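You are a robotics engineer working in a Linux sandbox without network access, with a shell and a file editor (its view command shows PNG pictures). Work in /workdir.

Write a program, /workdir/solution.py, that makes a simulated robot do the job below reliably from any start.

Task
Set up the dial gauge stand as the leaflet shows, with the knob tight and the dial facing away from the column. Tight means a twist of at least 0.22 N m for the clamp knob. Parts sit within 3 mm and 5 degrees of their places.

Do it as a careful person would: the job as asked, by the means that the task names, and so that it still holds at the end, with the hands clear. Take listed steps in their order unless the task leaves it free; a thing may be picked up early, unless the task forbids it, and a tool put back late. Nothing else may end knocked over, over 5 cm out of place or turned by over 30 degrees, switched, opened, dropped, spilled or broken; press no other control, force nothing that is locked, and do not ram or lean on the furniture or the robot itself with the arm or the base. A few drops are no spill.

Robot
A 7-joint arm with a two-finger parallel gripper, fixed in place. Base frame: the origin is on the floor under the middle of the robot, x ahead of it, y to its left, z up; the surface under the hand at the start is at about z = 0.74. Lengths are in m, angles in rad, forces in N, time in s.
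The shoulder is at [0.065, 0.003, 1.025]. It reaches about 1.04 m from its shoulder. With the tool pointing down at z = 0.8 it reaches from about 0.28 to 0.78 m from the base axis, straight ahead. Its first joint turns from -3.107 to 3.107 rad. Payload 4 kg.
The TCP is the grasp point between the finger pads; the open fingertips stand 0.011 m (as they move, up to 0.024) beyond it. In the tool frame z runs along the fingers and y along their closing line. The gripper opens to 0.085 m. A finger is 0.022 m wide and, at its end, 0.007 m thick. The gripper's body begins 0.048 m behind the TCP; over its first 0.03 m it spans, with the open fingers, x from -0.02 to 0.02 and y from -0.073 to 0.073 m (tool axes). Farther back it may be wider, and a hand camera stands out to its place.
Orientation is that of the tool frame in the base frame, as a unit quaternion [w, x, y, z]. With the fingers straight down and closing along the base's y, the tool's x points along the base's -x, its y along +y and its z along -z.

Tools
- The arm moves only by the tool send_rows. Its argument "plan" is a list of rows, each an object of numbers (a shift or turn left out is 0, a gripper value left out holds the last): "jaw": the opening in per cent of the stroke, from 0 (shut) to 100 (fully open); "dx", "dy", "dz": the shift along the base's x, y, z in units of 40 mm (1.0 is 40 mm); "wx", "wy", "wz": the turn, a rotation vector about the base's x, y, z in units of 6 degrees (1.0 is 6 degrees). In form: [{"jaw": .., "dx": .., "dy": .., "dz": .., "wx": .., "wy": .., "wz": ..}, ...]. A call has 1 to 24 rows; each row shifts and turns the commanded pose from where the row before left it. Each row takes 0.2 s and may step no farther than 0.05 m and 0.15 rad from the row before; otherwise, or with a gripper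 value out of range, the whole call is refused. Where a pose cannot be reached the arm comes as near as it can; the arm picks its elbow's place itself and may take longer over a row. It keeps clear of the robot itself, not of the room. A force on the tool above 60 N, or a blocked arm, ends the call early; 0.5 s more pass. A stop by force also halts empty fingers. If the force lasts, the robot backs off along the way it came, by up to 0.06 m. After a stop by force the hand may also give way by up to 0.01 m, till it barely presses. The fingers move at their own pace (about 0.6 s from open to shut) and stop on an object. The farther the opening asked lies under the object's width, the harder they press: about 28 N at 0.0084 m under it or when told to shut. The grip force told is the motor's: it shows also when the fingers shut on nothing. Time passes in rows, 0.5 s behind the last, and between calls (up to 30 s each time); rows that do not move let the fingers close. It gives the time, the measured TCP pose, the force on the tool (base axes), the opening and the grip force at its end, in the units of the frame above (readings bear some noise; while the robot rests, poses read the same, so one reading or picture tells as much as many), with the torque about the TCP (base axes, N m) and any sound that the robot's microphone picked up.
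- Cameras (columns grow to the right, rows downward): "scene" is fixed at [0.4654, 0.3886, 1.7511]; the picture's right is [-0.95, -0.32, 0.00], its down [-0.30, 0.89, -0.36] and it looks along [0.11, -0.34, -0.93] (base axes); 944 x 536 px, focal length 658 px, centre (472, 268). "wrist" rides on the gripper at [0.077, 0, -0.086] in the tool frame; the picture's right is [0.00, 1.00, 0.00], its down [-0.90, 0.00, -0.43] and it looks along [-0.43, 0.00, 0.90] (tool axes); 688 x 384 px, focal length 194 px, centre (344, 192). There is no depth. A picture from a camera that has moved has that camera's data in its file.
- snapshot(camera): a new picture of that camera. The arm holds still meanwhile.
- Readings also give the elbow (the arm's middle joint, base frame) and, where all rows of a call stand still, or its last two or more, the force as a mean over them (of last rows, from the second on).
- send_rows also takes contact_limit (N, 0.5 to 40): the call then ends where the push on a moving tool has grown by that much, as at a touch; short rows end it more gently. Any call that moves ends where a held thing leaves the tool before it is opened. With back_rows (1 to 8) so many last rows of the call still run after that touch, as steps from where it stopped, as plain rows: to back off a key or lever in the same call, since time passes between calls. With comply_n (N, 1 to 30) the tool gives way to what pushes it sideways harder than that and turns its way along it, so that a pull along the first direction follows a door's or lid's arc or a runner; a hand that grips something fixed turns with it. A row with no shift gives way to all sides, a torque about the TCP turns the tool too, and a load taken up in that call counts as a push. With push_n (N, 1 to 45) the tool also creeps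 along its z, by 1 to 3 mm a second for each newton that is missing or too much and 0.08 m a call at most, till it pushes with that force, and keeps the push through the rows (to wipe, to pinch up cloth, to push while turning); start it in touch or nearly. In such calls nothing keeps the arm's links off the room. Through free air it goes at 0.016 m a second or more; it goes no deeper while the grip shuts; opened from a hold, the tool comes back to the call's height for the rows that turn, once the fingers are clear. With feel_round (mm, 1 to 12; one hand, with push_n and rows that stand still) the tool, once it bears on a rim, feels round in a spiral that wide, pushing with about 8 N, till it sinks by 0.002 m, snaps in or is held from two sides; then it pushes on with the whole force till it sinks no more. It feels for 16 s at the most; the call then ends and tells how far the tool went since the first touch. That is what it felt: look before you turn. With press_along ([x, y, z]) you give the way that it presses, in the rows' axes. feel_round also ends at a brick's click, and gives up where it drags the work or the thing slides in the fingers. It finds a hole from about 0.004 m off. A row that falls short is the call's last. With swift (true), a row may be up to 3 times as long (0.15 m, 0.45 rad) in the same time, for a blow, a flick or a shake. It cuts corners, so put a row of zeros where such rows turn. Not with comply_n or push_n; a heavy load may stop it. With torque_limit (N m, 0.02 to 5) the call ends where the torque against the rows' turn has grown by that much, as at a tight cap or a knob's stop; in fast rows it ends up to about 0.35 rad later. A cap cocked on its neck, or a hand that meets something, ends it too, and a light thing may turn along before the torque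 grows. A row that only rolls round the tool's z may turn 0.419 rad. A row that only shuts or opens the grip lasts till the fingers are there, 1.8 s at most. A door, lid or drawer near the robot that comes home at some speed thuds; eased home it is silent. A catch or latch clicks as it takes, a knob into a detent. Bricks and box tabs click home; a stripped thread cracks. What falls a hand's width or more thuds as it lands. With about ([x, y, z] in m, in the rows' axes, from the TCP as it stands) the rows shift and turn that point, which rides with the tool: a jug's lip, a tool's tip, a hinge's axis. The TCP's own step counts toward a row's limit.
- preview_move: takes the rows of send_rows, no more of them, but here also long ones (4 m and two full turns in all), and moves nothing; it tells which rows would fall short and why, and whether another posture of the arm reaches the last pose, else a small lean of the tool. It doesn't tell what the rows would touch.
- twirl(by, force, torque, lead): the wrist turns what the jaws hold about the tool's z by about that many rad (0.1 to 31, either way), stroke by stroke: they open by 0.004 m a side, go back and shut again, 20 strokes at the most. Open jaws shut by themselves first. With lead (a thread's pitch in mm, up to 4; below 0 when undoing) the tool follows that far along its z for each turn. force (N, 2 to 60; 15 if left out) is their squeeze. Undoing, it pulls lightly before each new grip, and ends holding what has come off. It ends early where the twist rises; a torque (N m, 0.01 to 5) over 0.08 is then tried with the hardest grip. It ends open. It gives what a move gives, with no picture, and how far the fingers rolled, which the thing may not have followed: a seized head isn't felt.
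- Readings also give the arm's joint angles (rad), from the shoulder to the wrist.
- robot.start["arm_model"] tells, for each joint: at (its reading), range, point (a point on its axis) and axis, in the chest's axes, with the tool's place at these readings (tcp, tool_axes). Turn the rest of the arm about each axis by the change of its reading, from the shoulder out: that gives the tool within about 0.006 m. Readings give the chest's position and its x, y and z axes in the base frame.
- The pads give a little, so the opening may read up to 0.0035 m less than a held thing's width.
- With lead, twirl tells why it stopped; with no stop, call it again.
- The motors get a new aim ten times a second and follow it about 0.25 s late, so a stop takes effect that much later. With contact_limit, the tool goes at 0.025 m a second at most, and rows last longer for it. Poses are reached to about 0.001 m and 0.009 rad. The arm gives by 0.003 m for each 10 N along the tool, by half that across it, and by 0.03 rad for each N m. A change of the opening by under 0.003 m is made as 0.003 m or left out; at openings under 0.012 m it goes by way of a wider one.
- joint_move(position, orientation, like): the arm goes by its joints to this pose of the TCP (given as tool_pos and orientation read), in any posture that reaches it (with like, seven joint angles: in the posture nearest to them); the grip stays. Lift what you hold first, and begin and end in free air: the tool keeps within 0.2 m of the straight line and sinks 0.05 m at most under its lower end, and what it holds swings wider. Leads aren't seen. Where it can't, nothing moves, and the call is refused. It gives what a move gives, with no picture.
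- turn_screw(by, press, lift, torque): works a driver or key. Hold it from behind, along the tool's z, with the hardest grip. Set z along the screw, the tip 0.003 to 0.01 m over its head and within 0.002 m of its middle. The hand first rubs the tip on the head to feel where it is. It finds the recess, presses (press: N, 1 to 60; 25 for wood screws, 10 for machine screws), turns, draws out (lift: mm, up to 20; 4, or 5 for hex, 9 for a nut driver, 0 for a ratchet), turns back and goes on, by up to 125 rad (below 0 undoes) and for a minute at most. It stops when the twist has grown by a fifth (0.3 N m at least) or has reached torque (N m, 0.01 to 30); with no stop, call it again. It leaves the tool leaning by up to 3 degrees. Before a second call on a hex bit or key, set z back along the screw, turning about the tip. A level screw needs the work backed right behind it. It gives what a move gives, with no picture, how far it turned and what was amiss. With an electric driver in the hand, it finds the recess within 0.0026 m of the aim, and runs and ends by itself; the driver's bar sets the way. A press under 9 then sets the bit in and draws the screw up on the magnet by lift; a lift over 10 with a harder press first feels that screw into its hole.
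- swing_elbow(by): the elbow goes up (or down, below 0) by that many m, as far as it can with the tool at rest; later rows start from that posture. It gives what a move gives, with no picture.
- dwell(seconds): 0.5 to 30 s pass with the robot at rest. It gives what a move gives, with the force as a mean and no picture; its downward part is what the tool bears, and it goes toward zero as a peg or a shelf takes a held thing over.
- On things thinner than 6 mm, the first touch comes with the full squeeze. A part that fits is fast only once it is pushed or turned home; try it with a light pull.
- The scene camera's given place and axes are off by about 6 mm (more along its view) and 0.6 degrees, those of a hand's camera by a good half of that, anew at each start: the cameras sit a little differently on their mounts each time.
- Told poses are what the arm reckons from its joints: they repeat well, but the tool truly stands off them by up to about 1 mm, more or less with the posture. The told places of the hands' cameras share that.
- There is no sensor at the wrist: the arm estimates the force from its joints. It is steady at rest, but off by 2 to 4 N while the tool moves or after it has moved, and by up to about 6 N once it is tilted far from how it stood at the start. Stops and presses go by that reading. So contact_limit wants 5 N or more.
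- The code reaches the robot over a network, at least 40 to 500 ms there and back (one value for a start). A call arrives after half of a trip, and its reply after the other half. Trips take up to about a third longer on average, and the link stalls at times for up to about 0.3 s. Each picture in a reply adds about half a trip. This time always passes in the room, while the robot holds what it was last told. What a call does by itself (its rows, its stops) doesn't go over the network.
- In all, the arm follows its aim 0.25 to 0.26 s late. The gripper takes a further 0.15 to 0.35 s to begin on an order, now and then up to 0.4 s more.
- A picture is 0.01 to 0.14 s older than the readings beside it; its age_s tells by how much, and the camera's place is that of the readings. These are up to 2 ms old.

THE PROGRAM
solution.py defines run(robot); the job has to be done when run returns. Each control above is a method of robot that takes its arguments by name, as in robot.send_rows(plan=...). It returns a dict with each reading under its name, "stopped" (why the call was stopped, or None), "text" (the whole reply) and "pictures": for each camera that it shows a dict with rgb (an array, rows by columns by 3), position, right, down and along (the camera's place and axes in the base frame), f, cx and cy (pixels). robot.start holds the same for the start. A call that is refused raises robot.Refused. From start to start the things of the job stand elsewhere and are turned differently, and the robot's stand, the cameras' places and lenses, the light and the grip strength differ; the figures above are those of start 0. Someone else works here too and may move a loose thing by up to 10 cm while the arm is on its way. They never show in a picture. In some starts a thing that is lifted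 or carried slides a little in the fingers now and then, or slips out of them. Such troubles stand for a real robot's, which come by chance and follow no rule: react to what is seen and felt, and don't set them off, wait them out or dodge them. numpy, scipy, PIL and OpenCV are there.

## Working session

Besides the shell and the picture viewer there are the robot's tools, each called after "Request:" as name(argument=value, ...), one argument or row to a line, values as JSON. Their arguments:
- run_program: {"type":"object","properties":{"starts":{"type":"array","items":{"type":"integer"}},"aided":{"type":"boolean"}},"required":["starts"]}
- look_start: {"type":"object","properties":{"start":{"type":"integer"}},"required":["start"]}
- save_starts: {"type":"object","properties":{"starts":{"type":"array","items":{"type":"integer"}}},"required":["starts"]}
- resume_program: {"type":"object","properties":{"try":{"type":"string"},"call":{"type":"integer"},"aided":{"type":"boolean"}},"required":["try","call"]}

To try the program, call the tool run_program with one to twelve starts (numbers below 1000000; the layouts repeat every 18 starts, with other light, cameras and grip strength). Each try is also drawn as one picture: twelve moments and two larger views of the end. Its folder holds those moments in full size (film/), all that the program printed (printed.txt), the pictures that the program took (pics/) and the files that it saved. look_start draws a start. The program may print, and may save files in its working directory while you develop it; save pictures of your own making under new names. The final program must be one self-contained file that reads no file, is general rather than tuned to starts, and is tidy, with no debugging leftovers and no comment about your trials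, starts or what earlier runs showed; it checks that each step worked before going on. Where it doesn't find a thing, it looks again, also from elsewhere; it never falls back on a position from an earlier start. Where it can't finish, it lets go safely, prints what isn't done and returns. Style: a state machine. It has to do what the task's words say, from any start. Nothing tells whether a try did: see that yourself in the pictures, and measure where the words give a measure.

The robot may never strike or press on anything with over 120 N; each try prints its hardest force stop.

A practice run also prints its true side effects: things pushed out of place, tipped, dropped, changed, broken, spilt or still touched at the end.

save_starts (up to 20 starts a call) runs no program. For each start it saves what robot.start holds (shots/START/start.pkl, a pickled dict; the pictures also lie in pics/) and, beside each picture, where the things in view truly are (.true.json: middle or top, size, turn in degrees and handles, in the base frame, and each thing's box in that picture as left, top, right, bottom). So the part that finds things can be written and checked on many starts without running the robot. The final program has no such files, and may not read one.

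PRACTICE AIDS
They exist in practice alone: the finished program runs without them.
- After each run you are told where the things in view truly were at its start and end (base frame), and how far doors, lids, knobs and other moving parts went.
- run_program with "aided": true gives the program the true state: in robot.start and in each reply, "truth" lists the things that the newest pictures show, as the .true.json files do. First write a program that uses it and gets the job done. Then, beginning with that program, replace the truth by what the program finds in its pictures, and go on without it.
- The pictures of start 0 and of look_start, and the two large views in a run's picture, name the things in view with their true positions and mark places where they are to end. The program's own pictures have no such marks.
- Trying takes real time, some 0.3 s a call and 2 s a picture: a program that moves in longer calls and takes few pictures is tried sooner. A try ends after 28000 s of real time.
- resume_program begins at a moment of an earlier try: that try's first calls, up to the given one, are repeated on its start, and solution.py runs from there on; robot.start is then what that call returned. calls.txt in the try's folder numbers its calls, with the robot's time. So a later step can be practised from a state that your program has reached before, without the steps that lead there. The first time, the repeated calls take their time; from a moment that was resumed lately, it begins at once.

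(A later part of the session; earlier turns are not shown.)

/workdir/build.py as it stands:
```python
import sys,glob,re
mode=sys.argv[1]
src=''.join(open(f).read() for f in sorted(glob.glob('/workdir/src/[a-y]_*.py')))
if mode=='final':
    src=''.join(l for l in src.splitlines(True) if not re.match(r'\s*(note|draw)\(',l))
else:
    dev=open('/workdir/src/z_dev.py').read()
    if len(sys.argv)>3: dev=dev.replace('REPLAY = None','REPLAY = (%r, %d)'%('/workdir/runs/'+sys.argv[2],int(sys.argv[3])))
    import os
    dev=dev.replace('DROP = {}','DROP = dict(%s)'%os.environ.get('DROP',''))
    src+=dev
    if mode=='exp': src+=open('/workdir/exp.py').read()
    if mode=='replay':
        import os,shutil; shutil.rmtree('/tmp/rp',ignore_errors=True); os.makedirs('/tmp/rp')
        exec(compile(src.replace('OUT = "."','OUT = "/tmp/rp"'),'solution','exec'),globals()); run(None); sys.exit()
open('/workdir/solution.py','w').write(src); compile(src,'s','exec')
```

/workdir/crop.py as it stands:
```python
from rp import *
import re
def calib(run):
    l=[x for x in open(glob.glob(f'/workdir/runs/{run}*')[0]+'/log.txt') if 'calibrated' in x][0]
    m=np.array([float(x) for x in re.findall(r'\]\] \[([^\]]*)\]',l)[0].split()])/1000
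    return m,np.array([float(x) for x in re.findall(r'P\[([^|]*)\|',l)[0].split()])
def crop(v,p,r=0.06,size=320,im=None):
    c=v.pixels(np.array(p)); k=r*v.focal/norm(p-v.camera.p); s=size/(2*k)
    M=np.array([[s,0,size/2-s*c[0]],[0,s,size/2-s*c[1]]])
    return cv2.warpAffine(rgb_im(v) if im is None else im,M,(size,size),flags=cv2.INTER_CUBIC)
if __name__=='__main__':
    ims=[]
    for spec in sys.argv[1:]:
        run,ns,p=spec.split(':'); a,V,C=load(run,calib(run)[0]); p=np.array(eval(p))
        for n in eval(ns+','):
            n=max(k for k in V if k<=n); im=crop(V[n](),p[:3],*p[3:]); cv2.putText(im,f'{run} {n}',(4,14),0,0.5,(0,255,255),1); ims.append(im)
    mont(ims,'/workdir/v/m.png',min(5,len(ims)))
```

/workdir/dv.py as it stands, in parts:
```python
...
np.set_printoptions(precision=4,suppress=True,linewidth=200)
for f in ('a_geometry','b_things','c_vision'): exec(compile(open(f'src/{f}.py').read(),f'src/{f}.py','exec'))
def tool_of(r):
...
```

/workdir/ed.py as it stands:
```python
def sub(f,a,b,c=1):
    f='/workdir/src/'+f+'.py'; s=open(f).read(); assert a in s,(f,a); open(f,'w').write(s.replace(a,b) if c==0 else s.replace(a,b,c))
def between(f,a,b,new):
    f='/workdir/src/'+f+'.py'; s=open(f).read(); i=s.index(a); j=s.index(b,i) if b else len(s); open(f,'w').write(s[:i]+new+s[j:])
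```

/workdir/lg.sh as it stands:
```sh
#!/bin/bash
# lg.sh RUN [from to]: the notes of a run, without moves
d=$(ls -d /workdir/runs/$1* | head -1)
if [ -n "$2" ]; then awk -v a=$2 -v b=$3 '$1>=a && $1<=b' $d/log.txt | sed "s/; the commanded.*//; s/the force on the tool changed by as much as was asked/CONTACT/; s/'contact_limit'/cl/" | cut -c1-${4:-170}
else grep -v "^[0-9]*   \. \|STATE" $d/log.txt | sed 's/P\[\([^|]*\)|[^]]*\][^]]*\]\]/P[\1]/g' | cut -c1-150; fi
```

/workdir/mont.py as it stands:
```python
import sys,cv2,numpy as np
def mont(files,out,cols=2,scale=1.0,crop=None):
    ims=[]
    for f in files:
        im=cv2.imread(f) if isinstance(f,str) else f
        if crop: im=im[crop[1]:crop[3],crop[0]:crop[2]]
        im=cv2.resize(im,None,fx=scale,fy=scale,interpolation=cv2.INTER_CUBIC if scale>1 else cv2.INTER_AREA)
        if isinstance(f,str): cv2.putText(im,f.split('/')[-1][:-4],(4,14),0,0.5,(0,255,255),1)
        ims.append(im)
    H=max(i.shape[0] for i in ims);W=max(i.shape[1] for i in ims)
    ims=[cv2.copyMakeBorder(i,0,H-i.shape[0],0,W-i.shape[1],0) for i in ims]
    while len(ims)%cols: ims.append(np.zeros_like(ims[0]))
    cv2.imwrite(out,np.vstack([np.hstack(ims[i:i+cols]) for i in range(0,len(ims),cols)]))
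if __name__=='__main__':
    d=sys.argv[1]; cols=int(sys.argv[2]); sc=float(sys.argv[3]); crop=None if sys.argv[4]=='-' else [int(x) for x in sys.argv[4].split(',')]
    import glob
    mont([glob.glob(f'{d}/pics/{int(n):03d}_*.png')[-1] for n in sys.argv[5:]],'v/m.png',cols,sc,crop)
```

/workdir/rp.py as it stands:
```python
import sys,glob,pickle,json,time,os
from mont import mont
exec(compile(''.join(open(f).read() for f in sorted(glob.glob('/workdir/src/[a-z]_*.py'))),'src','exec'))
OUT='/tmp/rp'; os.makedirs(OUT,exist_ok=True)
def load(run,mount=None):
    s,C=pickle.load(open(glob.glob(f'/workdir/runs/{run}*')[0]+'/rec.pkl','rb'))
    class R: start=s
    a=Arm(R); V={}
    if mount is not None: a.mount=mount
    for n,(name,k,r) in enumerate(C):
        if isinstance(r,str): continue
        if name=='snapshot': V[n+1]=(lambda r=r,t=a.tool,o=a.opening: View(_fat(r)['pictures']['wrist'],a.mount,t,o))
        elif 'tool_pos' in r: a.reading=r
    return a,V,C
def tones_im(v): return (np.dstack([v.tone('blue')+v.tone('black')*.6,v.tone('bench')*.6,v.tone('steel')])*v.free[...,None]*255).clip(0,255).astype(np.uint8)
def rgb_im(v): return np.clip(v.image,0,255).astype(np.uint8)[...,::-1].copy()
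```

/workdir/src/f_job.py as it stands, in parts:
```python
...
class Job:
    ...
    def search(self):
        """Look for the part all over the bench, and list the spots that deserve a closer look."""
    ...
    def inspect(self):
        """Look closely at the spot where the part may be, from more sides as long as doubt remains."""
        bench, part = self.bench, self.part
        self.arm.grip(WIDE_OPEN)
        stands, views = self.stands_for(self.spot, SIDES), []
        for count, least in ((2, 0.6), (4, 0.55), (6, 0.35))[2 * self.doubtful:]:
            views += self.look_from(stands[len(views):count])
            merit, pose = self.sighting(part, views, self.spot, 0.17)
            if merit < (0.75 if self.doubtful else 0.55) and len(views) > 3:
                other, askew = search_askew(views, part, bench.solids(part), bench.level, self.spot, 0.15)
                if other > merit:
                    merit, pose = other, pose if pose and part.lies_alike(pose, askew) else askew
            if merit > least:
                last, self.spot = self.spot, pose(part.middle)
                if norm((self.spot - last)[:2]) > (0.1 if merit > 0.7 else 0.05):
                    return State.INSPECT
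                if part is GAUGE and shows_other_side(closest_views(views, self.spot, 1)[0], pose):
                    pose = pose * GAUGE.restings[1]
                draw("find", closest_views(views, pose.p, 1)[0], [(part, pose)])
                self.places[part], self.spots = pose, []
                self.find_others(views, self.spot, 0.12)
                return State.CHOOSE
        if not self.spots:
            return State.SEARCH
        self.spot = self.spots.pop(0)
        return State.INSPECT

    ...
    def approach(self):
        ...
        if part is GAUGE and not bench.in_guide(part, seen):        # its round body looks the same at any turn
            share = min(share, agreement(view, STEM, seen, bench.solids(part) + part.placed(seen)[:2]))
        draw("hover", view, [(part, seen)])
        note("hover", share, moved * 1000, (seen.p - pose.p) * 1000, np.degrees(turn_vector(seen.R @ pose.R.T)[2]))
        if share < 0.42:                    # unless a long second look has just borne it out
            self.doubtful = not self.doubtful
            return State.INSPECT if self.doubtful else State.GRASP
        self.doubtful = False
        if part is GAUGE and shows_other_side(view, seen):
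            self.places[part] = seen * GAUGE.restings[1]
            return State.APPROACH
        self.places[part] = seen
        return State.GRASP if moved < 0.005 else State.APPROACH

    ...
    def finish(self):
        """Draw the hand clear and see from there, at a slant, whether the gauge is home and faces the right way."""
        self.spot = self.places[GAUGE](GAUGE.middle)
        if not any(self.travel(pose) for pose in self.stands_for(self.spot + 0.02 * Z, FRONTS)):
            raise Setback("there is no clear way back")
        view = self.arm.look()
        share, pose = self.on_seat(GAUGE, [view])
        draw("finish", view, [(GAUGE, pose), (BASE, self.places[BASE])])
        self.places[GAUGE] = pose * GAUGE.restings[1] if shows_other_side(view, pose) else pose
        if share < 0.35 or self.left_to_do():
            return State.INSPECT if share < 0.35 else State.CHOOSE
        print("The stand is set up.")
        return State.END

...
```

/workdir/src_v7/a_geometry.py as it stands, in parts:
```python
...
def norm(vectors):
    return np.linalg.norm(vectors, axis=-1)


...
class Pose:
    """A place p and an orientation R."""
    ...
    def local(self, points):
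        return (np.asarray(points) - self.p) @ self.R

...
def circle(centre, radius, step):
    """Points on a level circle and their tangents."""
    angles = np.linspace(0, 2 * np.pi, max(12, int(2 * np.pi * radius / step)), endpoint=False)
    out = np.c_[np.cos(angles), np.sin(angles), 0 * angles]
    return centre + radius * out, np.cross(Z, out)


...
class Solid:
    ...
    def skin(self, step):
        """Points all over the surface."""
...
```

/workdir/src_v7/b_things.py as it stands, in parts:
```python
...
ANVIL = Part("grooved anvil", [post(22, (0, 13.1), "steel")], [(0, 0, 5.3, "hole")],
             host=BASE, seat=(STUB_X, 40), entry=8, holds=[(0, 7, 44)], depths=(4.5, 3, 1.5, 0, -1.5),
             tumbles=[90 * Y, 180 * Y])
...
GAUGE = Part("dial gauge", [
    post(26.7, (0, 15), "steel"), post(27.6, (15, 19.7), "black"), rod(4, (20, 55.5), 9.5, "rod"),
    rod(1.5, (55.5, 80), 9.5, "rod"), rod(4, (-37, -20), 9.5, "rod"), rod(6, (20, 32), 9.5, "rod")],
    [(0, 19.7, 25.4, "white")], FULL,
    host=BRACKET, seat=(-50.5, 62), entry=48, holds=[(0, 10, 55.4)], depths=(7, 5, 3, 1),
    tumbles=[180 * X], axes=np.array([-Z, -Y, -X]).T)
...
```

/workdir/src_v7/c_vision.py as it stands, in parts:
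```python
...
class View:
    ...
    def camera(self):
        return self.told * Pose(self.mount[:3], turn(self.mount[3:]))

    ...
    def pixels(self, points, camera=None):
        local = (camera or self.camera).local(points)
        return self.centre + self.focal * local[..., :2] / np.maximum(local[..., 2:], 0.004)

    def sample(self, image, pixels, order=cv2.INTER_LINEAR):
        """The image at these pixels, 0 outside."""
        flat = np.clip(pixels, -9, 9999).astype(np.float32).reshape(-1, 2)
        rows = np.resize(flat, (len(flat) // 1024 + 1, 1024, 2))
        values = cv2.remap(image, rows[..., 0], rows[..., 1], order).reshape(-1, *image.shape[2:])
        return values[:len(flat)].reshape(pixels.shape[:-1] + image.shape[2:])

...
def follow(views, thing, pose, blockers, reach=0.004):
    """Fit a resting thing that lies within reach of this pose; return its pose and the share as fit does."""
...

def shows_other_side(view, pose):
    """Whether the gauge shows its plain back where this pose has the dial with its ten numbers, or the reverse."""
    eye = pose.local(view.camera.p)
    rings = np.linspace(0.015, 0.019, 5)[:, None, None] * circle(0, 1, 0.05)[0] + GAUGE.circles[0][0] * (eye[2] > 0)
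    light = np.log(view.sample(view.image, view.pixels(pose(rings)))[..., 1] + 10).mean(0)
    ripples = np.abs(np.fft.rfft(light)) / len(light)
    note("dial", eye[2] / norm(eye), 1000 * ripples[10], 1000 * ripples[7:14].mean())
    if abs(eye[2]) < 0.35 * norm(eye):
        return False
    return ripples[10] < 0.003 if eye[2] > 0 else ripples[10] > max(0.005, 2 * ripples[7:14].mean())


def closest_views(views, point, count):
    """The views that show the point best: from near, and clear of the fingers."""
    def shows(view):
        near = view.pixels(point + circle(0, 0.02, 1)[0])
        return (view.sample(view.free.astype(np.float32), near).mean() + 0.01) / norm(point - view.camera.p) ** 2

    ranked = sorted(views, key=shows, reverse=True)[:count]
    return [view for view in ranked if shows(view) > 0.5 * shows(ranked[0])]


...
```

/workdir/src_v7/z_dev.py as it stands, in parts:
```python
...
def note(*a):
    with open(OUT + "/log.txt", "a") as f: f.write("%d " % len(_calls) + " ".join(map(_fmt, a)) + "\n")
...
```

View /workdir/v/m.png

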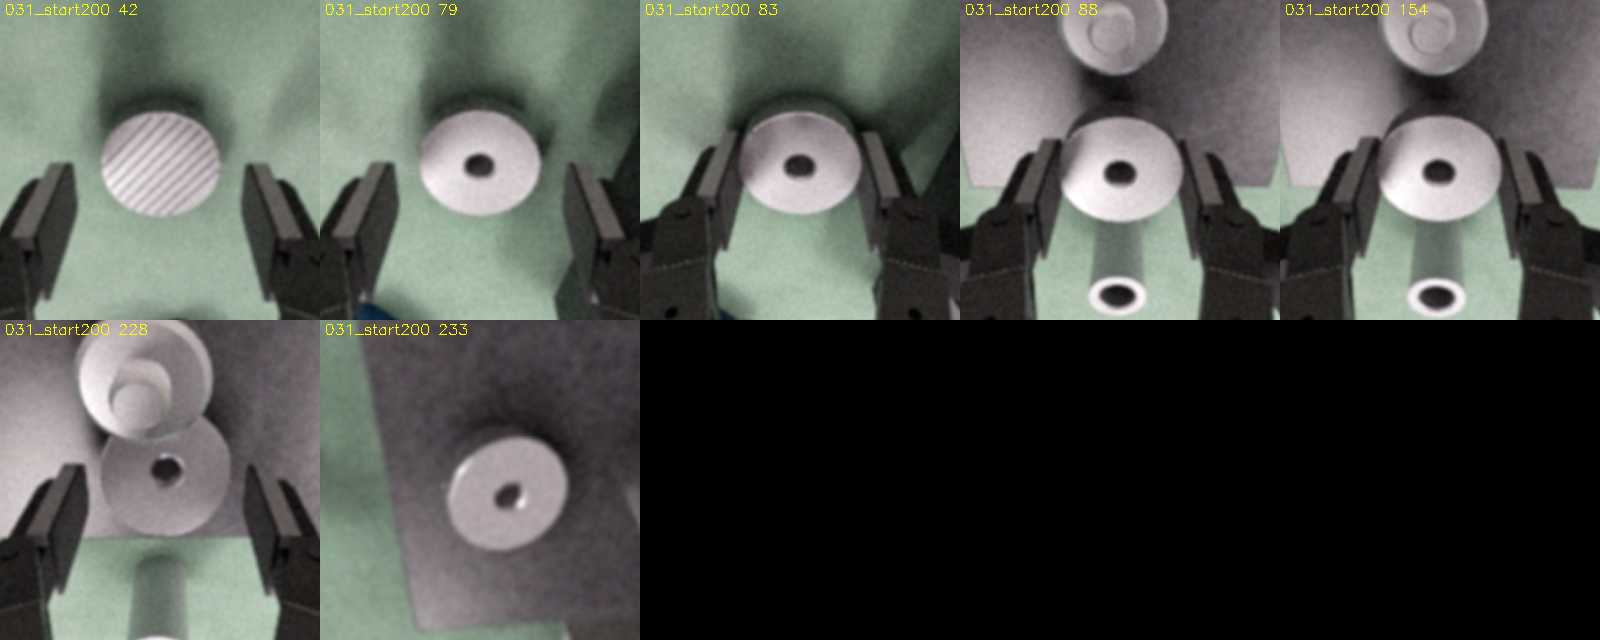

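```bash
cd /workdir; grep -E "sight grooved anvil|sight clamp knob" runs/0*/log.txt | grep -v "z \[0. 0. 1.\]\]" | awk '$5>0.55' | cut -c1-190 | grep -v "031_start20[02]" | head -50; echo; grep -E "DROPPED (anvil|knob)" runs/0*/log.txt | sed 's/P\[.*\]\] \[/ [/' | cut -c1-200; echo; grep -c "grooved anvil: it is not in" runs/*/printed.txt | grep -v ":0"
```

```text
runs/021_start37/log.txt:128 sight clamp knob 0.93 P[0.6936 -0.1153 0.7608|x [-1.  0. -0.] z [ 0.  0. -1.]] [0.5812 0.3678 0 0.5676 0.4124 0 0.4078 0.4013 0 0.93 0.3259 0 0.1889]
runs/021_start42/log.txt:163 sight clamp knob 0.6703 P[0.6772 0.1518 0.7971|x [ 0. -0. -1.] z [ 0.15 -0.99  0.  ]] [0.4116 0.3412 0 0.2491 0.3433 0 0.4553 0.6703 0 0.4219 0.2118 0 0.2193]
runs/021_start42/log.txt:194 sight clamp knob 0.655 P[0.6764 0.1521 0.7971|x [ 0. -0. -1.] z [ 0.47 -0.88  0.  ]] [0.464 0.498 0 0.2637 0.27 0 0.3933 0.655 0 0.3817 0.3271 0 0.3028]
runs/021_start42/log.txt:225 sight clamp knob 0.725 P[0.6848 0.1568 0.7971|x [-0. -0. -1.] z [-0.15 -0.99  0.  ]] [0.4667 0.3921 0 0.2706 0.193 0 0.495 0.725 0 0.4208 0.3051 0 0.33]
runs/021_start42/log.txt:255 sight clamp knob 0.6858 P[0.6839 0.1517 0.7971|x [ 0. -0. -1.] z [ 0.05 -1.    0.  ]] [0.3833 0.3397 0 0.2767 0.2712 0 0.3745 0.6858 0 0.3633 0.4003 0 0.2361]
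runs/021_start42/log.txt:286 sight clamp knob 0.651 P[0.6785 0.1265 0.7971|x [ 0.  0. -1.] z [0.24 0.97 0.  ]] [0.4017 0.3357 0 0.2657 0.2754 0 0.3224 0.651 0 0.411 0.2499 0 0.3294]
runs/021_start44/log.txt:197 sight clamp knob 0.6155 P[0.6123 -0.0342 0.7569|x [-0. -0. -1.] z [-0.34 -0.94  0.  ]] [0.3292 0.06876 0 0.4066 0 0 0.6155 0.05425 0 0.3895 0 0 0.2249]
runs/021_start47/log.txt:157 sight clamp knob 0.7621 P[0.6976 -0.0033 0.8012|x [-1.  0. -0.] z [ 0.  0. -1.]] [0 0.7238 0 0.5863 0 0.6121 0 0.7621 0.182]
runs/022_start42/log.txt:169 sight clamp knob 0.7326 P[0.6849 0.1574 0.7966|x [-0. -0. -1.] z [-0.2  -0.98  0.  ]] [0.3994 0.3817 0 0.2661 0.2986 0 0.3525 0.7326 0 0.325 0.2905 0 0.2677]
runs/022_start42/log.txt:255 sight clamp knob 0.6063 P[0.6722 0.1488 0.7966|x [ 0. -0. -1.] z [ 0.46 -0.89  0.  ]] [0.3533 0.4194 0 0.2738 0.2436 0 0.4279 0.6063 0 0.3743 0.3025 0 0.1938]
runs/022_start42/log.txt:342 sight clamp knob 0.5852 P[0.6713 0.1493 0.7966|x [ 0. -0. -1.] z [ 0.49 -0.87  0.  ]] [0.4278 0.3888 0 0.2855 0.2802 0 0.371 0.5852 0 0.4021 0.1699 0 0.2637]
runs/022_start48/log.txt:71 sight grooved anvil 0.6062 P[0.6757 -0.1038 0.8154|x [-0.  0. -1.] z [-0.92  0.39  0.  ]] [0.1544 0.5893 0.2501 0.4351 0.4469 0.6062 0.1449 0.4779 0.2404 0.3279]
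runs/022_start48/log.txt:76 sight grooved anvil 0.6275 P[0.6531 0.0431 0.7921|x [-1.  0. -0.] z [ 0.  0. -1.]] [0 0.5619 0.215 0.2346 0.4796 0.4989 0 0.6275 0.2117 0.3775]
runs/022_start48/log.txt:81 sight grooved anvil 0.602 P[0.6761 -0.1034 0.8154|x [-0.  0. -1.] z [-0.93  0.38  0.  ]] [0.1589 0.4286 0.261 0.4163 0.4167 0.602 0.1579 0.4548 0.2707 0.3909]
runs/022_start48/log.txt:86 sight grooved anvil 0.5992 P[0.6533 0.0434 0.7921|x [-1.  0. -0.] z [ 0.  0. -1.]] [0 0.591 0.2125 0.2082 0.4155 0.4808 0 0.5992 0.2068 0.3356]
runs/022_start48/log.txt:95 sight grooved anvil 0.6261 P[0.6764 -0.1032 0.8154|x [-0.  0. -1.] z [-0.93  0.36  0.  ]] [0.1512 0.4497 0.2972 0.4712 0.4638 0.6261 0.1584 0.4918 0.2128 0.3587]
runs/022_start48/log.txt:105 sight grooved anvil 0.5947 P[0.6756 -0.1039 0.8154|x [-0.  0. -1.] z [-0.91  0.42  0.  ]] [0.1652 0.4206 0.3112 0.472 0.466 0.5947 0.1286 0.4608 0.3092 0.4008]
runs/022_start48/log.txt:109 sight grooved anvil 0.6745 P[0.6549 0.0421 0.7921|x [-1.  0. -0.] z [ 0.  0. -1.]] [0.1456 0.6324 0.1989 0.4369 0.3471 0.4066 0.09338 0.6745 0.1887 0.4219]
runs/022_start48/log.txt:167 sight grooved anvil 0.5938 P[0.6623 0.0417 0.7921|x [-1.  0. -0.] z [ 0.  0. -1.]] [0.1568 0.5103 0.2039 0.4407 0.3721 0.4742 0.1276 0.5938 0.2451 0.1489]
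runs/022_start48/log.txt:195 sight grooved anvil 0.5686 P[0.6625 0.0415 0.7921|x [-1.  0. -0.] z [ 0.  0. -1.]] [0.1486 0.5336 0.2044 0.4365 0.413 0.4355 0.139 0.5686 0.2235 0.1741]
runs/022_start48/log.txt:209 sight grooved anvil 0.5851 P[0.6622 0.0420 0.7921|x [-1.  0. -0.] z [ 0.  0. -1.]] [0.1618 0.5451 0.1932 0.4403 0.403 0.5331 0.1427 0.5851 0.1739 0.1563]
runs/022_start48/log.txt:223 sight grooved anvil 0.553 P[0.6629 0.0416 0.7921|x [-1.  0. -0.] z [ 0.  0. -1.]] [0.1629 0.5072 0.213 0.4295 0.4084 0.541 0.1323 0.553 0.2254 0.1404]
runs/022_start48/log.txt:255 sight grooved anvil 0.7 P[0.6604 0.0405 0.7921|x [-1.  0. -0.] z [ 0.  0. -1.]] [0.1535 0.698 0.2119 0.423 0.3307 0.3999 0.07719 0.7 0.1847 0.2164]
runs/022_start48/log.txt:276 sight grooved anvil 0.9522 P[0.5012 0.2554 0.7525|x [-1.  0. -0.] z [ 0.  0. -1.]] [0.9502 0.2572 0.9522 0]
runs/022_start48/log.txt:298 sight grooved anvil 0.9173 P[0.4965 0.2672 0.7614|x [ 0. -0. -1.] z [ 0.52 -0.86  0.  ]] [0.2174 0.9173 0.2506 0]
runs/022_start53/log.txt:127 sight clamp knob 0.9463 P[0.7294 -0.0235 0.7613|x [-1.  0. -0.] z [ 0.  0. -1.]] [0.7153 0.2582 0 0.635 0.4246 0 0.6429 0.4336 0 0.9463 0.3417 0 0.2046]
runs/022_start53/log.txt:133 sight clamp knob 0.9004 P[0.7298 -0.0233 0.7613|x [-1.  0. -0.] z [ 0.  0. -1.]] [0.6136 0.1728 0 0.4921 0.2507 0 0.3876 0.2968 0 0.9004 0.1552 0 0]
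runs/022_start53/log.txt:157 sight clamp knob 0.8653 P[0.5402 -0.1601 0.7613|x [-1.  0. -0.] z [ 0.  0. -1.]] [0.5479 0 0.4681 0 0.3719 0 0.8653 0 0]
runs/022_start53/log.txt:178 sight clamp knob 0.7308 P[0.5264 -0.1682 0.7568|x [ 0.  0. -1.] z [0.86 0.51 0.  ]] [0.4784 0 0.5214 0 0.7308 0 0.4672 0 0]
runs/025_start80/log.txt:150 sight clamp knob 0.5656 P[0.6585 0.0021 0.7891|x [ 0.54  0.01 -0.84] z [0.84 0.02 0.54]] [0 0.4277 0 0 0.5656 0 0 0.5521 0 0 0.3466 0 0.1016]
runs/025_start83/log.txt:47 sight grooved anvil 0.9498 P[0.5458 0.0048 0.7532|x [-1.  0. -0.] z [ 0.  0. -1.]] [0.9497 0 0 0.3816 0.2602 0 0.9498 0 0 0.2923]
runs/025_start83/log.txt:69 sight grooved anvil 0.9339 P[0.5013 0.0479 0.7621|x [ 0. -0. -1.] z [ 0.01 -1.    0.  ]] [0.2511 0.2004 0.9339 0.4668 0.2268 0.1504 0.3537]
runs/031_start205/log.txt:206 sight clamp knob 0.8395 P[0.7409 0.0270 0.7556|x [ 0. -0. -1.] z [ 1.  -0.1  0. ]] [0.4522 0.3974 0 0.436 0.3634 0 0.8395 0.2741 0 0.4152 0.1181 0 0.09753]
runs/031_start205/log.txt:294 sight clamp knob 0.6196 P[0.6803 0.1298 0.7959|x [ 0.  0. -1.] z [0.02 1.   0.  ]] [0.51 0.1915 0 0.5916 0.1934 0 0.4162 0.6196 0 0.4853 0.1758 0 0.1451]
runs/031_start205/log.txt:346 sight clamp knob 0.7399 P[0.5492 -0.1684 0.7487|x [-0.45 -0.3  -0.84] z [-0.7  -0.46  0.54]] [0.5582 0 0.7399 0 0.4893 0 0.4924 0 0]

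runs/020_start23/log.txt:40 DROPPED anvil 0.7974  [[[0.677 0.138 0.787] 68 0 [0.78 0.794]]]
runs/020_start23/log.txt:212 DROPPED knob 0.9914  [[[0.717 0.16 0.791] -128 180 [0.78 0.802]]]
runs/020_start29/log.txt:159 DROPPED knob 0.7152  [[[0.658 -0.008 0.791] -7 0 [0.78 0.802]]]
runs/020_start31/log.txt:134 DROPPED knob 0.9105  [[[0.888 0.337 0.758] 25 90 [0.733 0.783]]]
runs/020_start32/log.txt:40 DROPPED anvil 0.3606  [[[0.566 0.329 0.747] 153 0 [0.74 0.754]]]
runs/020_start35/log.txt:166 DROPPED knob 0.9326  [[[0.733 0.041 0.751] -128 0 [0.74 0.762]]]
runs/021_start36/log.txt:140 DROPPED knob 0.6549  [[[0.666 0.039 0.791] 153 0 [0.78 0.802]]]
runs/021_start37/log.txt:121 DROPPED knob 0.3848  [[[0.694 -0.116 0.751] 90 180 [0.74 0.762]]]
runs/021_start41/log.txt:51 DROPPED anvil 0.8741  [[[0.681 0.093 0.787] 75 0 [0.78 0.794]]]
runs/021_start42/log.txt:119 DROPPED knob 0.9131  [[[0.705 0.156 0.865] -78 2 [0.854 0.877]]]
runs/021_start44/log.txt:181 DROPPED knob 0.2493  [[[0.608 -0.044 0.758] 160 90 [0.736 0.779]]]
runs/021_start45/log.txt:139 DROPPED knob 0.4236  [[[0.594 0.016 0.751] -167 0 [0.74 0.762]]]
runs/021_start46/log.txt:174 DROPPED knob 0.732  [[[0.715 -0.044 0.791] -64 0 [0.78 0.802]]]
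runs/021_start47/log.txt:150 DROPPED knob 0.984  [[[0.697 -0.004 0.791] 74 180 [0.78 0.802]]]
runs/022_start40/log.txt:187 DROPPED knob 0.1033  [[[0.528 0.224 0.751] -69 0 [0.74 0.762]]]
runs/022_start41/log.txt:40 DROPPED anvil 0.8741  [[[0.669 0.119 0.787] 66 0 [0.78 0.794]]]
runs/022_start42/log.txt:137 DROPPED knob 0.9131  [[[-0.127 0.518 0.036] 171 90 [0.01 0.061]]]
runs/022_start46/log.txt:177 DROPPED knob 0.732  [[[0.711 -0.068 0.798] -8 90 [0.773 0.823]]]
runs/022_start48/log.txt:40 DROPPED anvil 0.5133  [[[0.619 0.155 0.747] 139 180 [0.74 0.754]]]
runs/022_start50/log.txt:40 DROPPED anvil 0.1318  [[[0.519 0.389 0.747] 164 0 [0.74 0.754]]]
runs/022_start50/log.txt:220 DROPPED knob 0.2014  [[[0.704 -0.013 0.751] 166 0 [0.74 0.762]]]
runs/022_start51/log.txt:40 DROPPED anvil 0.2238  [[[0.764 0.06 0.747] 9 0 [0.74 0.754]]]
runs/022_start53/log.txt:120 DROPPED knob 0.9557  [[[0.73 -0.022 0.751] 57 180 [0.74 0.762]]]
runs/025_start41/log.txt:40 DROPPED anvil 0.8741  [[[0.669 0.12 0.787] 65 0 [0.78 0.794]]]
runs/025_start79/log.txt:40 DROPPED anvil 0.8182  [[[0.656 0.169 0.787] 15 0 [0.78 0.794]]]
runs/025_start80/log.txt:40 DROPPED anvil 0.7461  [[[0.67 0.081 0.787] 4 0 [0.78 0.794]]]
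runs/025_start80/log.txt:142 DROPPED knob 0.6201  [[[0.669 0.002 0.798] 169 90 [0.775 0.821]]]
runs/025_start81/log.txt:142 DROPPED knob 0.3102  [[[0.564 0.009 0.751] -146 0 [0.74 0.762]]]
runs/025_start83/log.txt:40 DROPPED anvil 0.5839  [[[0.546 0.005 0.747] 121 180 [0.74 0.754]]]
runs/031_start201/log.txt:52 DROPPED anvil 0.6338  [[[0.619 0.205 0.787] -75 0 [0.78 0.794]]]
runs/031_start201/log.txt:203 DROPPED knob 0.5402  [[[0.668 -0.085 0.751] 162 0 [0.74 0.762]]]
runs/031_start203/log.txt:80 DROPPED anvil 0.3476  [[[0.692 0.3 0.759] 73 41 [0.734 0.785]]]
runs/031_start203/log.txt:206 DROPPED knob 0.2717  [[[0.613 -0.036 0.751] 119 0 [0.74 0.762]]]
runs/031_start205/log.txt:199 DROPPED knob 0.6185  [[[0.752 0.025 0.758] -95 90 [0.733 0.784]]]
runs/031_start206/log.txt:152 DROPPED knob 0.5782  [[[0.665 -0.016 0.791] 85 0 [0.78 0.802]]]
runs/031_start207/log.txt:176 DROPPED knob 0.4279  [[[0.594 0.014 0.751] -158 0 [0.74 0.762]]]

runs/031_start200/printed.txt:2
runs/031_start201/printed.txt:1
runs/031_start203/printed.txt:1
runs/031_start206/printed.txt:1
```

```bash
cd /workdir; cat > t_anv.py <<'E'
from crop import *
from rp import _fmt
def dark(v,p):
    light=lambda r: np.log(v.sample(v.image,v.pixels(p+circle(0,r,0.002)[0])).mean(-1)+10)
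    return np.median(light(0.011))-np.median(light(0.0025))
def show(run,rng,p,tag):
    a,V,C=load(run,calib(run)[0]); out=[]
    for k in V:
        if rng[0]<=k<=rng[1]:
            v=V[k](); p=np.array(p); e=v.camera.p-p
            if v.sample(v.free.astype(np.float32),v.pixels(p+circle(0,0.012,1)[0])).min()>0.5: out.append('%d:%.2f(%.0f,%.2f)'%(k,dark(v,p),norm(e)*100,e[2]/norm(e)))
    print(tag,run,*out,flush=True)
show('031_start200',(70,79),(0.6850,0.1193,0.7526),'DOWN')
show('031_start200',(104,145),(0.686,0.1193,0.7526),'DOWN')
show('031_start200',(228,260),(0.660,-0.007,0.80),'DOWN')
show('022_start48',(40,52),(0.619,0.155,0.7526),'DOWN')
show('022_start48',(270,282),(0.5012,0.2554,0.7526),'DOWN')
show('025_start83',(40,52),(0.5458,0.0048,0.7532),'DOWN')
for d in sorted(glob.glob('runs/02[345]*'))[::2]+sorted(glob.glob('runs/03*')):
    L=open(d+'/log.txt').read()
    m=re.search(r'^(\d+) sight grooved anvil \S+ P\[(\S+) (\S+) (\S+)\|',L,re.M); n=int(re.search(r'^(\d+) hover',L,re.M)[1])
    if 'start202' not in d: show(d[5:],(n-8,n),(float(m[2]),float(m[3]),float(m[4])+0.0131),'up')
E
python t_anv.py
```

```text
DOWN 031_start200 72:0.78(22,1.00) 75:0.53(27,0.80) 79:1.32(14,0.84)
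DOWN 031_start200 107:0.58(45,0.71) 110:0.46(38,0.84) 113:0.81(56,0.57) 116:0.44(36,0.91) 119:0.70(50,0.64) 121:0.70(34,0.95) 123:0.68(37,0.87) 127:0.92(30,0.87) 129:0.83(25,0.98) 131:0.94(29,0.85) 134:0.68(29,0.89) 137:0.47(32,0.77) 139:0.67(28,0.92) 145:1.31(14,0.85)
DOWN 031_start200 228:0.06(12,0.82) 233:0.01(19,0.93) 235:0.14(19,0.92) 238:0.06(21,0.95) 240:0.12(28,0.72) 243:0.01(22,0.94) 245:0.13(22,0.94) 248:0.05(22,0.94) 250:0.16(28,0.72) 253:0.01(22,0.94) 255:0.14(22,0.94) 258:0.06(22,0.94) 260:0.13(28,0.72)
DOWN 022_start48 45:1.24(23,0.96) 47:0.48(25,0.89) 51:1.02(14,0.83)
DOWN 022_start48 274:1.70(20,0.90) 276:0.66(20,0.92) 280:1.45(15,0.57)
DOWN 025_start83 45:1.27(24,0.91) 47:0.84(24,0.91) 51:0.58(15,0.57)
up 023_start54 31:-0.05(14,0.84)
up 023_start56 23:0.01(33,0.81) 25:-0.00(36,0.68) 31:-0.03(15,0.84)
up 023_start58 23:-0.00(35,0.75) 25:-0.01(39,0.63) 31:-0.06(14,0.85)
up 023_start60 25:-0.01(30,0.82) 27:-0.03(30,0.87) 31:-0.07(14,0.83)
up 023_start62 23:-0.02(31,0.83) 25:-0.02(35,0.69) 31:-0.03(14,0.84)
up 023_start64 25:-0.00(30,0.83) 27:-0.00(31,0.84) 31:-0.01(15,0.84)
up 024_start66 31:-0.00(14,0.83)
up 024_start68 31:-0.00(14,0.83)
up 024_start70 21:0.00(37,0.66) 23:-0.00(39,0.67) 29:-0.04(15,0.99)
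up 024_start72 31:-0.03(14,0.83)
up 024_start74 23:-0.02(32,0.80) 25:0.01(36,0.67) 31:-0.01(14,0.84)
up 024_start76 23:0.01(34,0.74) 25:0.01(39,0.61) 31:-0.03(14,0.83)
up 025_start38 23:0.00(32,0.80) 25:0.00(36,0.67) 31:-0.03(14,0.83)
up 025_start41 23:0.00(37,0.71) 25:0.06(42,0.59) 31:-0.05(14,0.91)
up 025_start52 21:0.01(36,0.66) 23:-0.01(38,0.67) 25:0.00(42,0.56) 29:0.00(14,0.99)
up 025_start79 23:-0.01(31,0.84) 25:-0.00(35,0.69) 31:-0.03(14,0.83)
up 025_start81 23:-0.02(32,0.81) 25:-0.02(36,0.67) 31:0.01(14,0.83)
up 030_start65 36:-0.01(33,0.80) 43:-0.06(14,0.84)
up 030_start67 35:0.00(36,0.69) 43:-0.02(15,0.84)
up 030_start68 43:-0.02(14,0.83)
up 030_start71 34:0.00(32,0.75) 36:-0.02(28,0.90) 42:-0.00(14,0.83)
up 030_start72 43:-0.04(14,0.83)
up 030_start73 35:-0.01(30,0.83) 42:-0.04(13,0.84)
up 030_start74 35:0.00(36,0.67) 42:-0.02(14,0.84)
up 030_start88 30:-0.00(38,0.68) 33:-0.00(43,0.57) 38:-0.03(15,0.99)
up 031_start200 35:-0.03(36,0.68) 42:-0.01(14,0.85)
up 031_start201 43:0.01(14,0.84)
up 031_start203 35:-0.01(41,0.59) 43:-0.03(14,0.91)
up 031_start204 35:-0.00(30,0.82) 37:-0.01(30,0.86) 43:-0.07(14,0.85)
up 031_start205 34:0.02(35,0.71) 42:-0.05(14,0.85)
up 031_start206 34:-0.01(35,0.69) 41:-0.03(14,0.84)
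up 031_start207 34:-0.00(36,0.68) 41:0.04(14,0.83)
up 031_start208 37:-0.01(31,0.82) 44:-0.03(13,0.85)
up 031_start209 36:0.00(33,0.80) 43:-0.02(14,0.84)
```

```bash
cd /workdir; ./lg.sh 025_start83 | sed -n 10,40p; grep -E "^(6[0-9]|7[0-9]) (sight|hover|plan|grasped)" runs/025_start83/log.txt | cut -c1-220; grep -E "^(29[0-9]|30[0-9]|31[0-9]) (sight|hover|plan|grasped|seat)" runs/022_start48/log.txt | cut -c1-220; python crop.py "025_start83:66,69,73,77,82:0.5013,0.0479,0.7621,0.04" "022_start48:295,298,302,306:0.4965,0.2672,0.7614,0.04"
```

```text
27 sight setting cylinder 0.9761 P[0.4908 0.2274 0.7401] [0.9761]
27 plan fit 0.1728 P[0.5036 -0.0309 0.7651] P[0.6529 0.0404 0.8051]
31 hover 0.8679 0.5903 [0.44 0.39 0.  ] 0
35 grasped 0.7357 0.0432 [ 0.51 -0.29 -0.21] [0.11 0.   0.  ]
40 DROPPED anvil 0.5839 P[0.5976 0.0051 0.8207] [[[0.546 0.005 0.747] 121 180 [0.74 0.754]]]
40 SETBACK the arm was stopped on its way
47 on seat grooved anvil 0.2923 [0.   0.   1.64] [0. 0. 0.]
47 sight grooved anvil 0.9498 P[0.5458 0.0048 0.7532] [0.9497 0 0 0.3816 0.2602 0 0.9498 0 0 0.2923]
47 plan park 6.382 P[0.5546 0.0071 0.7684] P[0.5024 0.0617 0.7760]
51 hover 0.728 0.6271 [-0.6  -0.17  0.  ] 0
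55 grasped 0.6667 0.0437 [-0.22  0.04  0.09] [ 0.15  0.17 -0.04]
69 on seat grooved anvil 0.3537 [0.   0.   3.99] [0. 0. 0.]
69 sight grooved anvil 0.9339 P[0.5013 0.0479 0.7621] [0.2511 0.2004 0.9339 0.4668 0.2268 0.1504 0.3537]
69 plan fit 3.589 P[0.5043 0.0215 0.7730] P[0.6525 0.0516 0.8066]
74 hover 0.6806 0.7101 [-0.15 -0.65  0.  ] 0.1213
78 grasped 0.7625 0.0437 [-0.22 -0.66 -0.25] [ 0.05 -0.15  0.32]
83 held 0.7863 0.7939 1.061 [-0.1   0.8   0.69] [0. 0. 0.]
83 stand 0.7856 [-0.22 -0.1   0.  ] -0.04344
83 align [ 0.09  0.03 24.  ] [0.   0.   0.02]
85 seating 0.2939 [ 2.5 -0.1 -0.3] [0.07 0.37 -0.2]
85 seated 0.2939 [ 2.5 -0.1 -0.3]
88 stand 0.7283 [-0.3   0.25  0.  ] -0.007829
88 on seat grooved anvil 0.9006 [0.  0.  0.7] [0. 0. 0.]
88 plan fit 0.01045 P[0.4908 0.2274 0.7682] P[0.6527 0.0405 0.8222]
93 hover 0.7285 0.4381 [0.36 0.25 0.  ] 0
97 grasped 0.7734 0.0248 [-0.41 -0.54 -0.3 ] [ 0.3   0.2  -0.16]
102 held 0.9355 0.9466 0.3758 [ 0.3  -0.07  0.22] [0. 0. 0.]
102 stand 0.7805 [ 0.38 -0.23  0.  ] 0.02482
102 align [-0.15  0.1  16.  ] [-0.    0.   -0.01]
104 seating 0.1003 [0.3 0.1 4.4] [0.02 0.4 -0.1]
104 seated 0.1003 [0.3 0.1 4.4]
69 sight grooved anvil 0.9339 P[0.5013 0.0479 0.7621|x [ 0. -0. -1.] z [ 0.01 -1.    0.  ]] [0.2511 0.2004 0.9339 0.4668 0.2268 0.1504 0.3537]
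69 plan fit 3.589 P[0.5043 0.0215 0.7730|x [0.22 0.5  0.84] z [-0.13  0.87 -0.48]] P[0.6525 0.0516 0.8066|x [-0.03  0.87 -0.5 ] z [ 0.02 -0.5  -0.87]]
74 hover 0.6806 0.7101 [-0.15 -0.65  0.  ] 0.1213
78 grasped 0.7625 0.0437 [-0.22 -0.66 -0.25] [ 0.05 -0.15  0.32]
298 sight grooved anvil 0.9173 P[0.4965 0.2672 0.7614|x [ 0. -0. -1.] z [ 0.52 -0.86  0.  ]] [0.2174 0.9173 0.2506 0]
298 plan fit 3.407 P[0.5102 0.2445 0.7727|x [-0.26  0.43  0.87] z [-0.45  0.74 -0.5 ]] P[0.6531 0.0519 0.8059|x [-0.03  0.87 -0.5 ] z [ 0.01 -0.5  -0.87]]
303 hover 0.671 0.972 [-0.09  0.2   0.  ] -1.761
307 grasped 0.6531 0.0432 [-0.93  0.43  0.11] [-0.28 -0.04  0.93]
314 seating 0.8384 [-1.8  0.2 -0.8] [-0.17 -0.19 0.32]
314 seated 0.8384 [-1.8  0.2 -0.8]
317 plan fit 0.01088 P[0.5699 0.1134 0.7675|x [0.97 0.26 0.  ] z [ 0.  0. -1.]] P[0.6532 0.0401 0.8215|x [1. 0. 0.] z [ 0.  0. -1.]]
```

View /workdir/v/m.png

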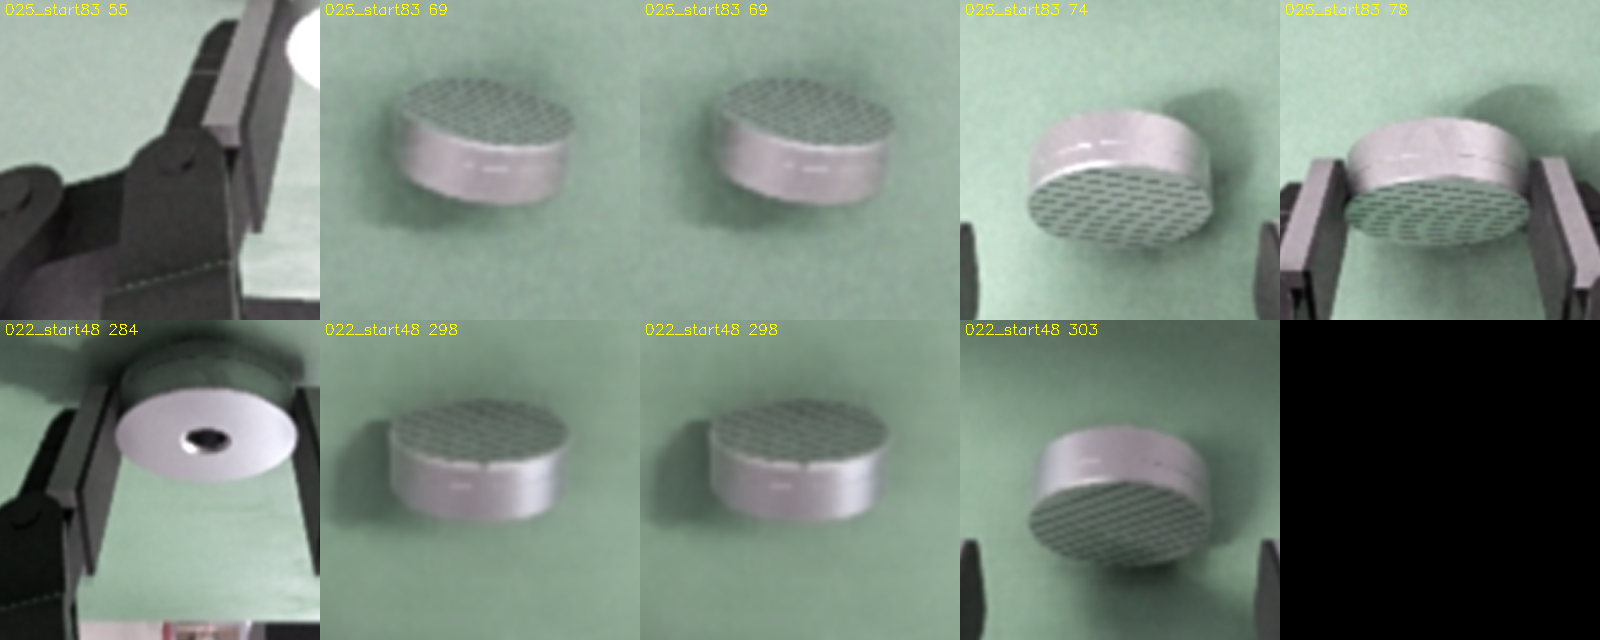

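```bash
cd /workdir; python - <<'E'
from ed import *
between('c_vision','def shows_other_side','def closest_views','''def shows_other_side(view, part, pose):
    """Whether the gauge or the anvil, whose outlines hardly tell, shows the face that this pose has turned away.

    The dial is known by its ten numbers, and the anvil's underside by its hole.
    """
    eye = pose.local(view.camera.p)
    if part not in (GAUGE, ANVIL) or abs(eye[2]) < 0.35 * norm(eye):
        return False

    def light_around(radius):
        ring = radius * circle(0, 1, 0.05)[0] + part.skin[:, 2].max() * (eye[2] > 0) * Z
        return np.log(view.sample(view.image, view.pixels(pose(ring)))[:, 1] + 10)

    if part is ANVIL:
        note("hole", eye[2] / norm(eye), np.median(light_around(0.011)) - np.median(light_around(0.0025)))
        return (abs(np.median(light_around(0.011)) - np.median(light_around(0.0025))) > 0.22) == (eye[2] > 0)
    light = np.mean([light_around(radius) for radius in np.linspace(0.015, 0.019, 5)], 0)
    ripples = np.abs(np.fft.rfft(light)) / len(light)
    note("dial", eye[2] / norm(eye), 1000 * ripples[10], 1000 * ripples[7:14].mean())
    return ripples[10] < 0.003 if eye[2] > 0 else ripples[10] > max(0.005, 2 * ripples[7:14].mean())


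''')
sub('f_job','''                if part is GAUGE and shows_other_side(closest_views(views, self.spot, 1)[0], pose):
                    pose = pose * GAUGE.restings[1]''','''                if shows_other_side(closest_views(views, self.spot, 1)[0], part, pose):
                    pose = pose * part.restings[-1]''')
sub('f_job','''        if part is GAUGE and shows_other_side(view, seen):
            self.places[part] = seen * GAUGE.restings[1]''','''        if shows_other_side(view, part, seen):
            self.places[part] = seen * part.restings[-1]''')
sub('f_job','''pose * GAUGE.restings[1] if shows_other_side(view, pose) else pose''','''pose * GAUGE.restings[-1] if shows_other_side(view, GAUGE, pose) else pose''')
E
cat > t_anv2.py <<'E'
from crop import *
import rp
rp.note=lambda *a: print('   ',*a)
print(GAUGE.skin[:,2].max(), ANVIL.skin[:,2].max())
def t(run,ks,p,z):
    a,V,C=load(run,calib(run)[0]); z=np.array(z,float); z/=norm(z); x=-Z; pose=Pose(p,np.array([x,np.cross(z,x),z]).T)
    for k in ks:
        v=V[k](); q,s=follow([v],ANVIL,pose,[]); print(run,k,s,shows_other_side(v,ANVIL,q),shows_other_side(v,ANVIL,q*ANVIL.restings[-1]))
t('025_start83',(69,74,78),(0.5013,0.0479,0.7621),(0.01,-1,0))
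t('022_start48',(298,303),(0.4965,0.2672,0.7614),(0.52,-0.86,0))
E
python t_anv2.py; sed -n 66,80p runs/031_start200/calls.txt | cut -c1-120
```

```text
0.019700000000000002 0.013099999999999999
    hole 0.42255143577689197 -0.007021427
    hole -0.36741812384495587 -0.005279064
025_start83 69 0.6447549 False True
    hole 0.5218366539871803 -0.039385796
    hole -0.4581252262387403 -0.030840397
025_start83 74 0.679733 False True
    hole 0.44374763757675695 0.022583008
    hole -0.3620477345604164 0.02788353
025_start83 78 0.76243585 False True
    hole 0.4254660708073406 -0.012976646
    hole -0.37135112223226896 -0.013727665
022_start48 298 0.7598863 False True
    hole 0.5253665772008337 -0.007911205
    hole -0.4628217458486896 -0.009367943
022_start48 303 0.6802304 False True
66 146.8 s joint_move
67 148.3 s send_rows
68 149.5 s send_rows
69 150.7 s send_rows
70 152.1 s send_rows
71 157.1 s joint_move
72 157.2 s snapshot
73 167.2 s joint_move
74 168.6 s send_rows
75 168.7 s snapshot
76 173.0 s send_rows
77 178.8 s joint_move
78 181.4 s send_rows
79 181.5 s snapshot
80 182.5 s send_rows
```

```bash
cd /workdir; python build.py dev 031_start200 68; head -3 runs/031_start200/calls.txt
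```

```text
1 1.3 s send_rows
2 4.7 s joint_move
3 8.1 s joint_move
```

Request:
resume_program(
  try="031_start200",
  call=68,
  aided=true,
)

```text
start 200: the program ran to its end; ended at 816 s after 228 calls; force stops 0; side effects: none; picture: runs/032_start200/film.png
truly, at the start (base frame, m): grooved anvil middle [0.678, 0.183, 0.747], turned -27.0 degrees; setting cylinder middle [0.79, 0.156, 0.75], turned 85.0 degrees; height sleeve middle [0.55, -0.008, 0.766], turned -138.0 degrees; gauge bracket middle [0.532, 0.168, 0.751], turned -125.0 degrees; flanged bush middle [0.708, -0.13, 0.796], turned -89.0 degrees; dial gauge middle [0.772, -0.295, 0.75], turned 35.0 degrees; clamp knob middle [0.523, -0.161, 0.751], turned 146.0 degrees; granite stand base middle [0.685, -0.01, 0.8], turned -90.0 degrees; gauge rest middle [0.708, -0.16, 0.767], turned -89.0 degrees
truly, at the end (base frame, m): grooved anvil middle [0.653, -0.01, 0.787], turned -99.0 degrees; setting cylinder middle [0.654, -0.01, 0.804], turned 70.0 degrees; height sleeve middle [0.713, -0.01, 0.806], turned -138.0 degrees; gauge bracket middle [0.694, -0.01, 0.843], turned -90.0 degrees; flanged bush middle [0.653, -0.01, 0.848], turned -75.0 degrees; dial gauge middle [0.653, -0.01, 0.873], turned -89.0 degrees; clamp knob middle [0.713, -0.01, 0.865], turned 41.0 degrees; granite stand base middle [0.685, -0.01, 0.8], turned -90.0 degrees; gauge rest middle [0.708, -0.16, 0.767], turned -89.0 degrees; gauge stand leaflet middle [0.968, 0.019, 0.873], turned -91.0 degrees
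Setback with the grooved anvil: it is not in the fingers.
Setback with the grooved anvil: it is not in the fingers.
The stand is set up.
```

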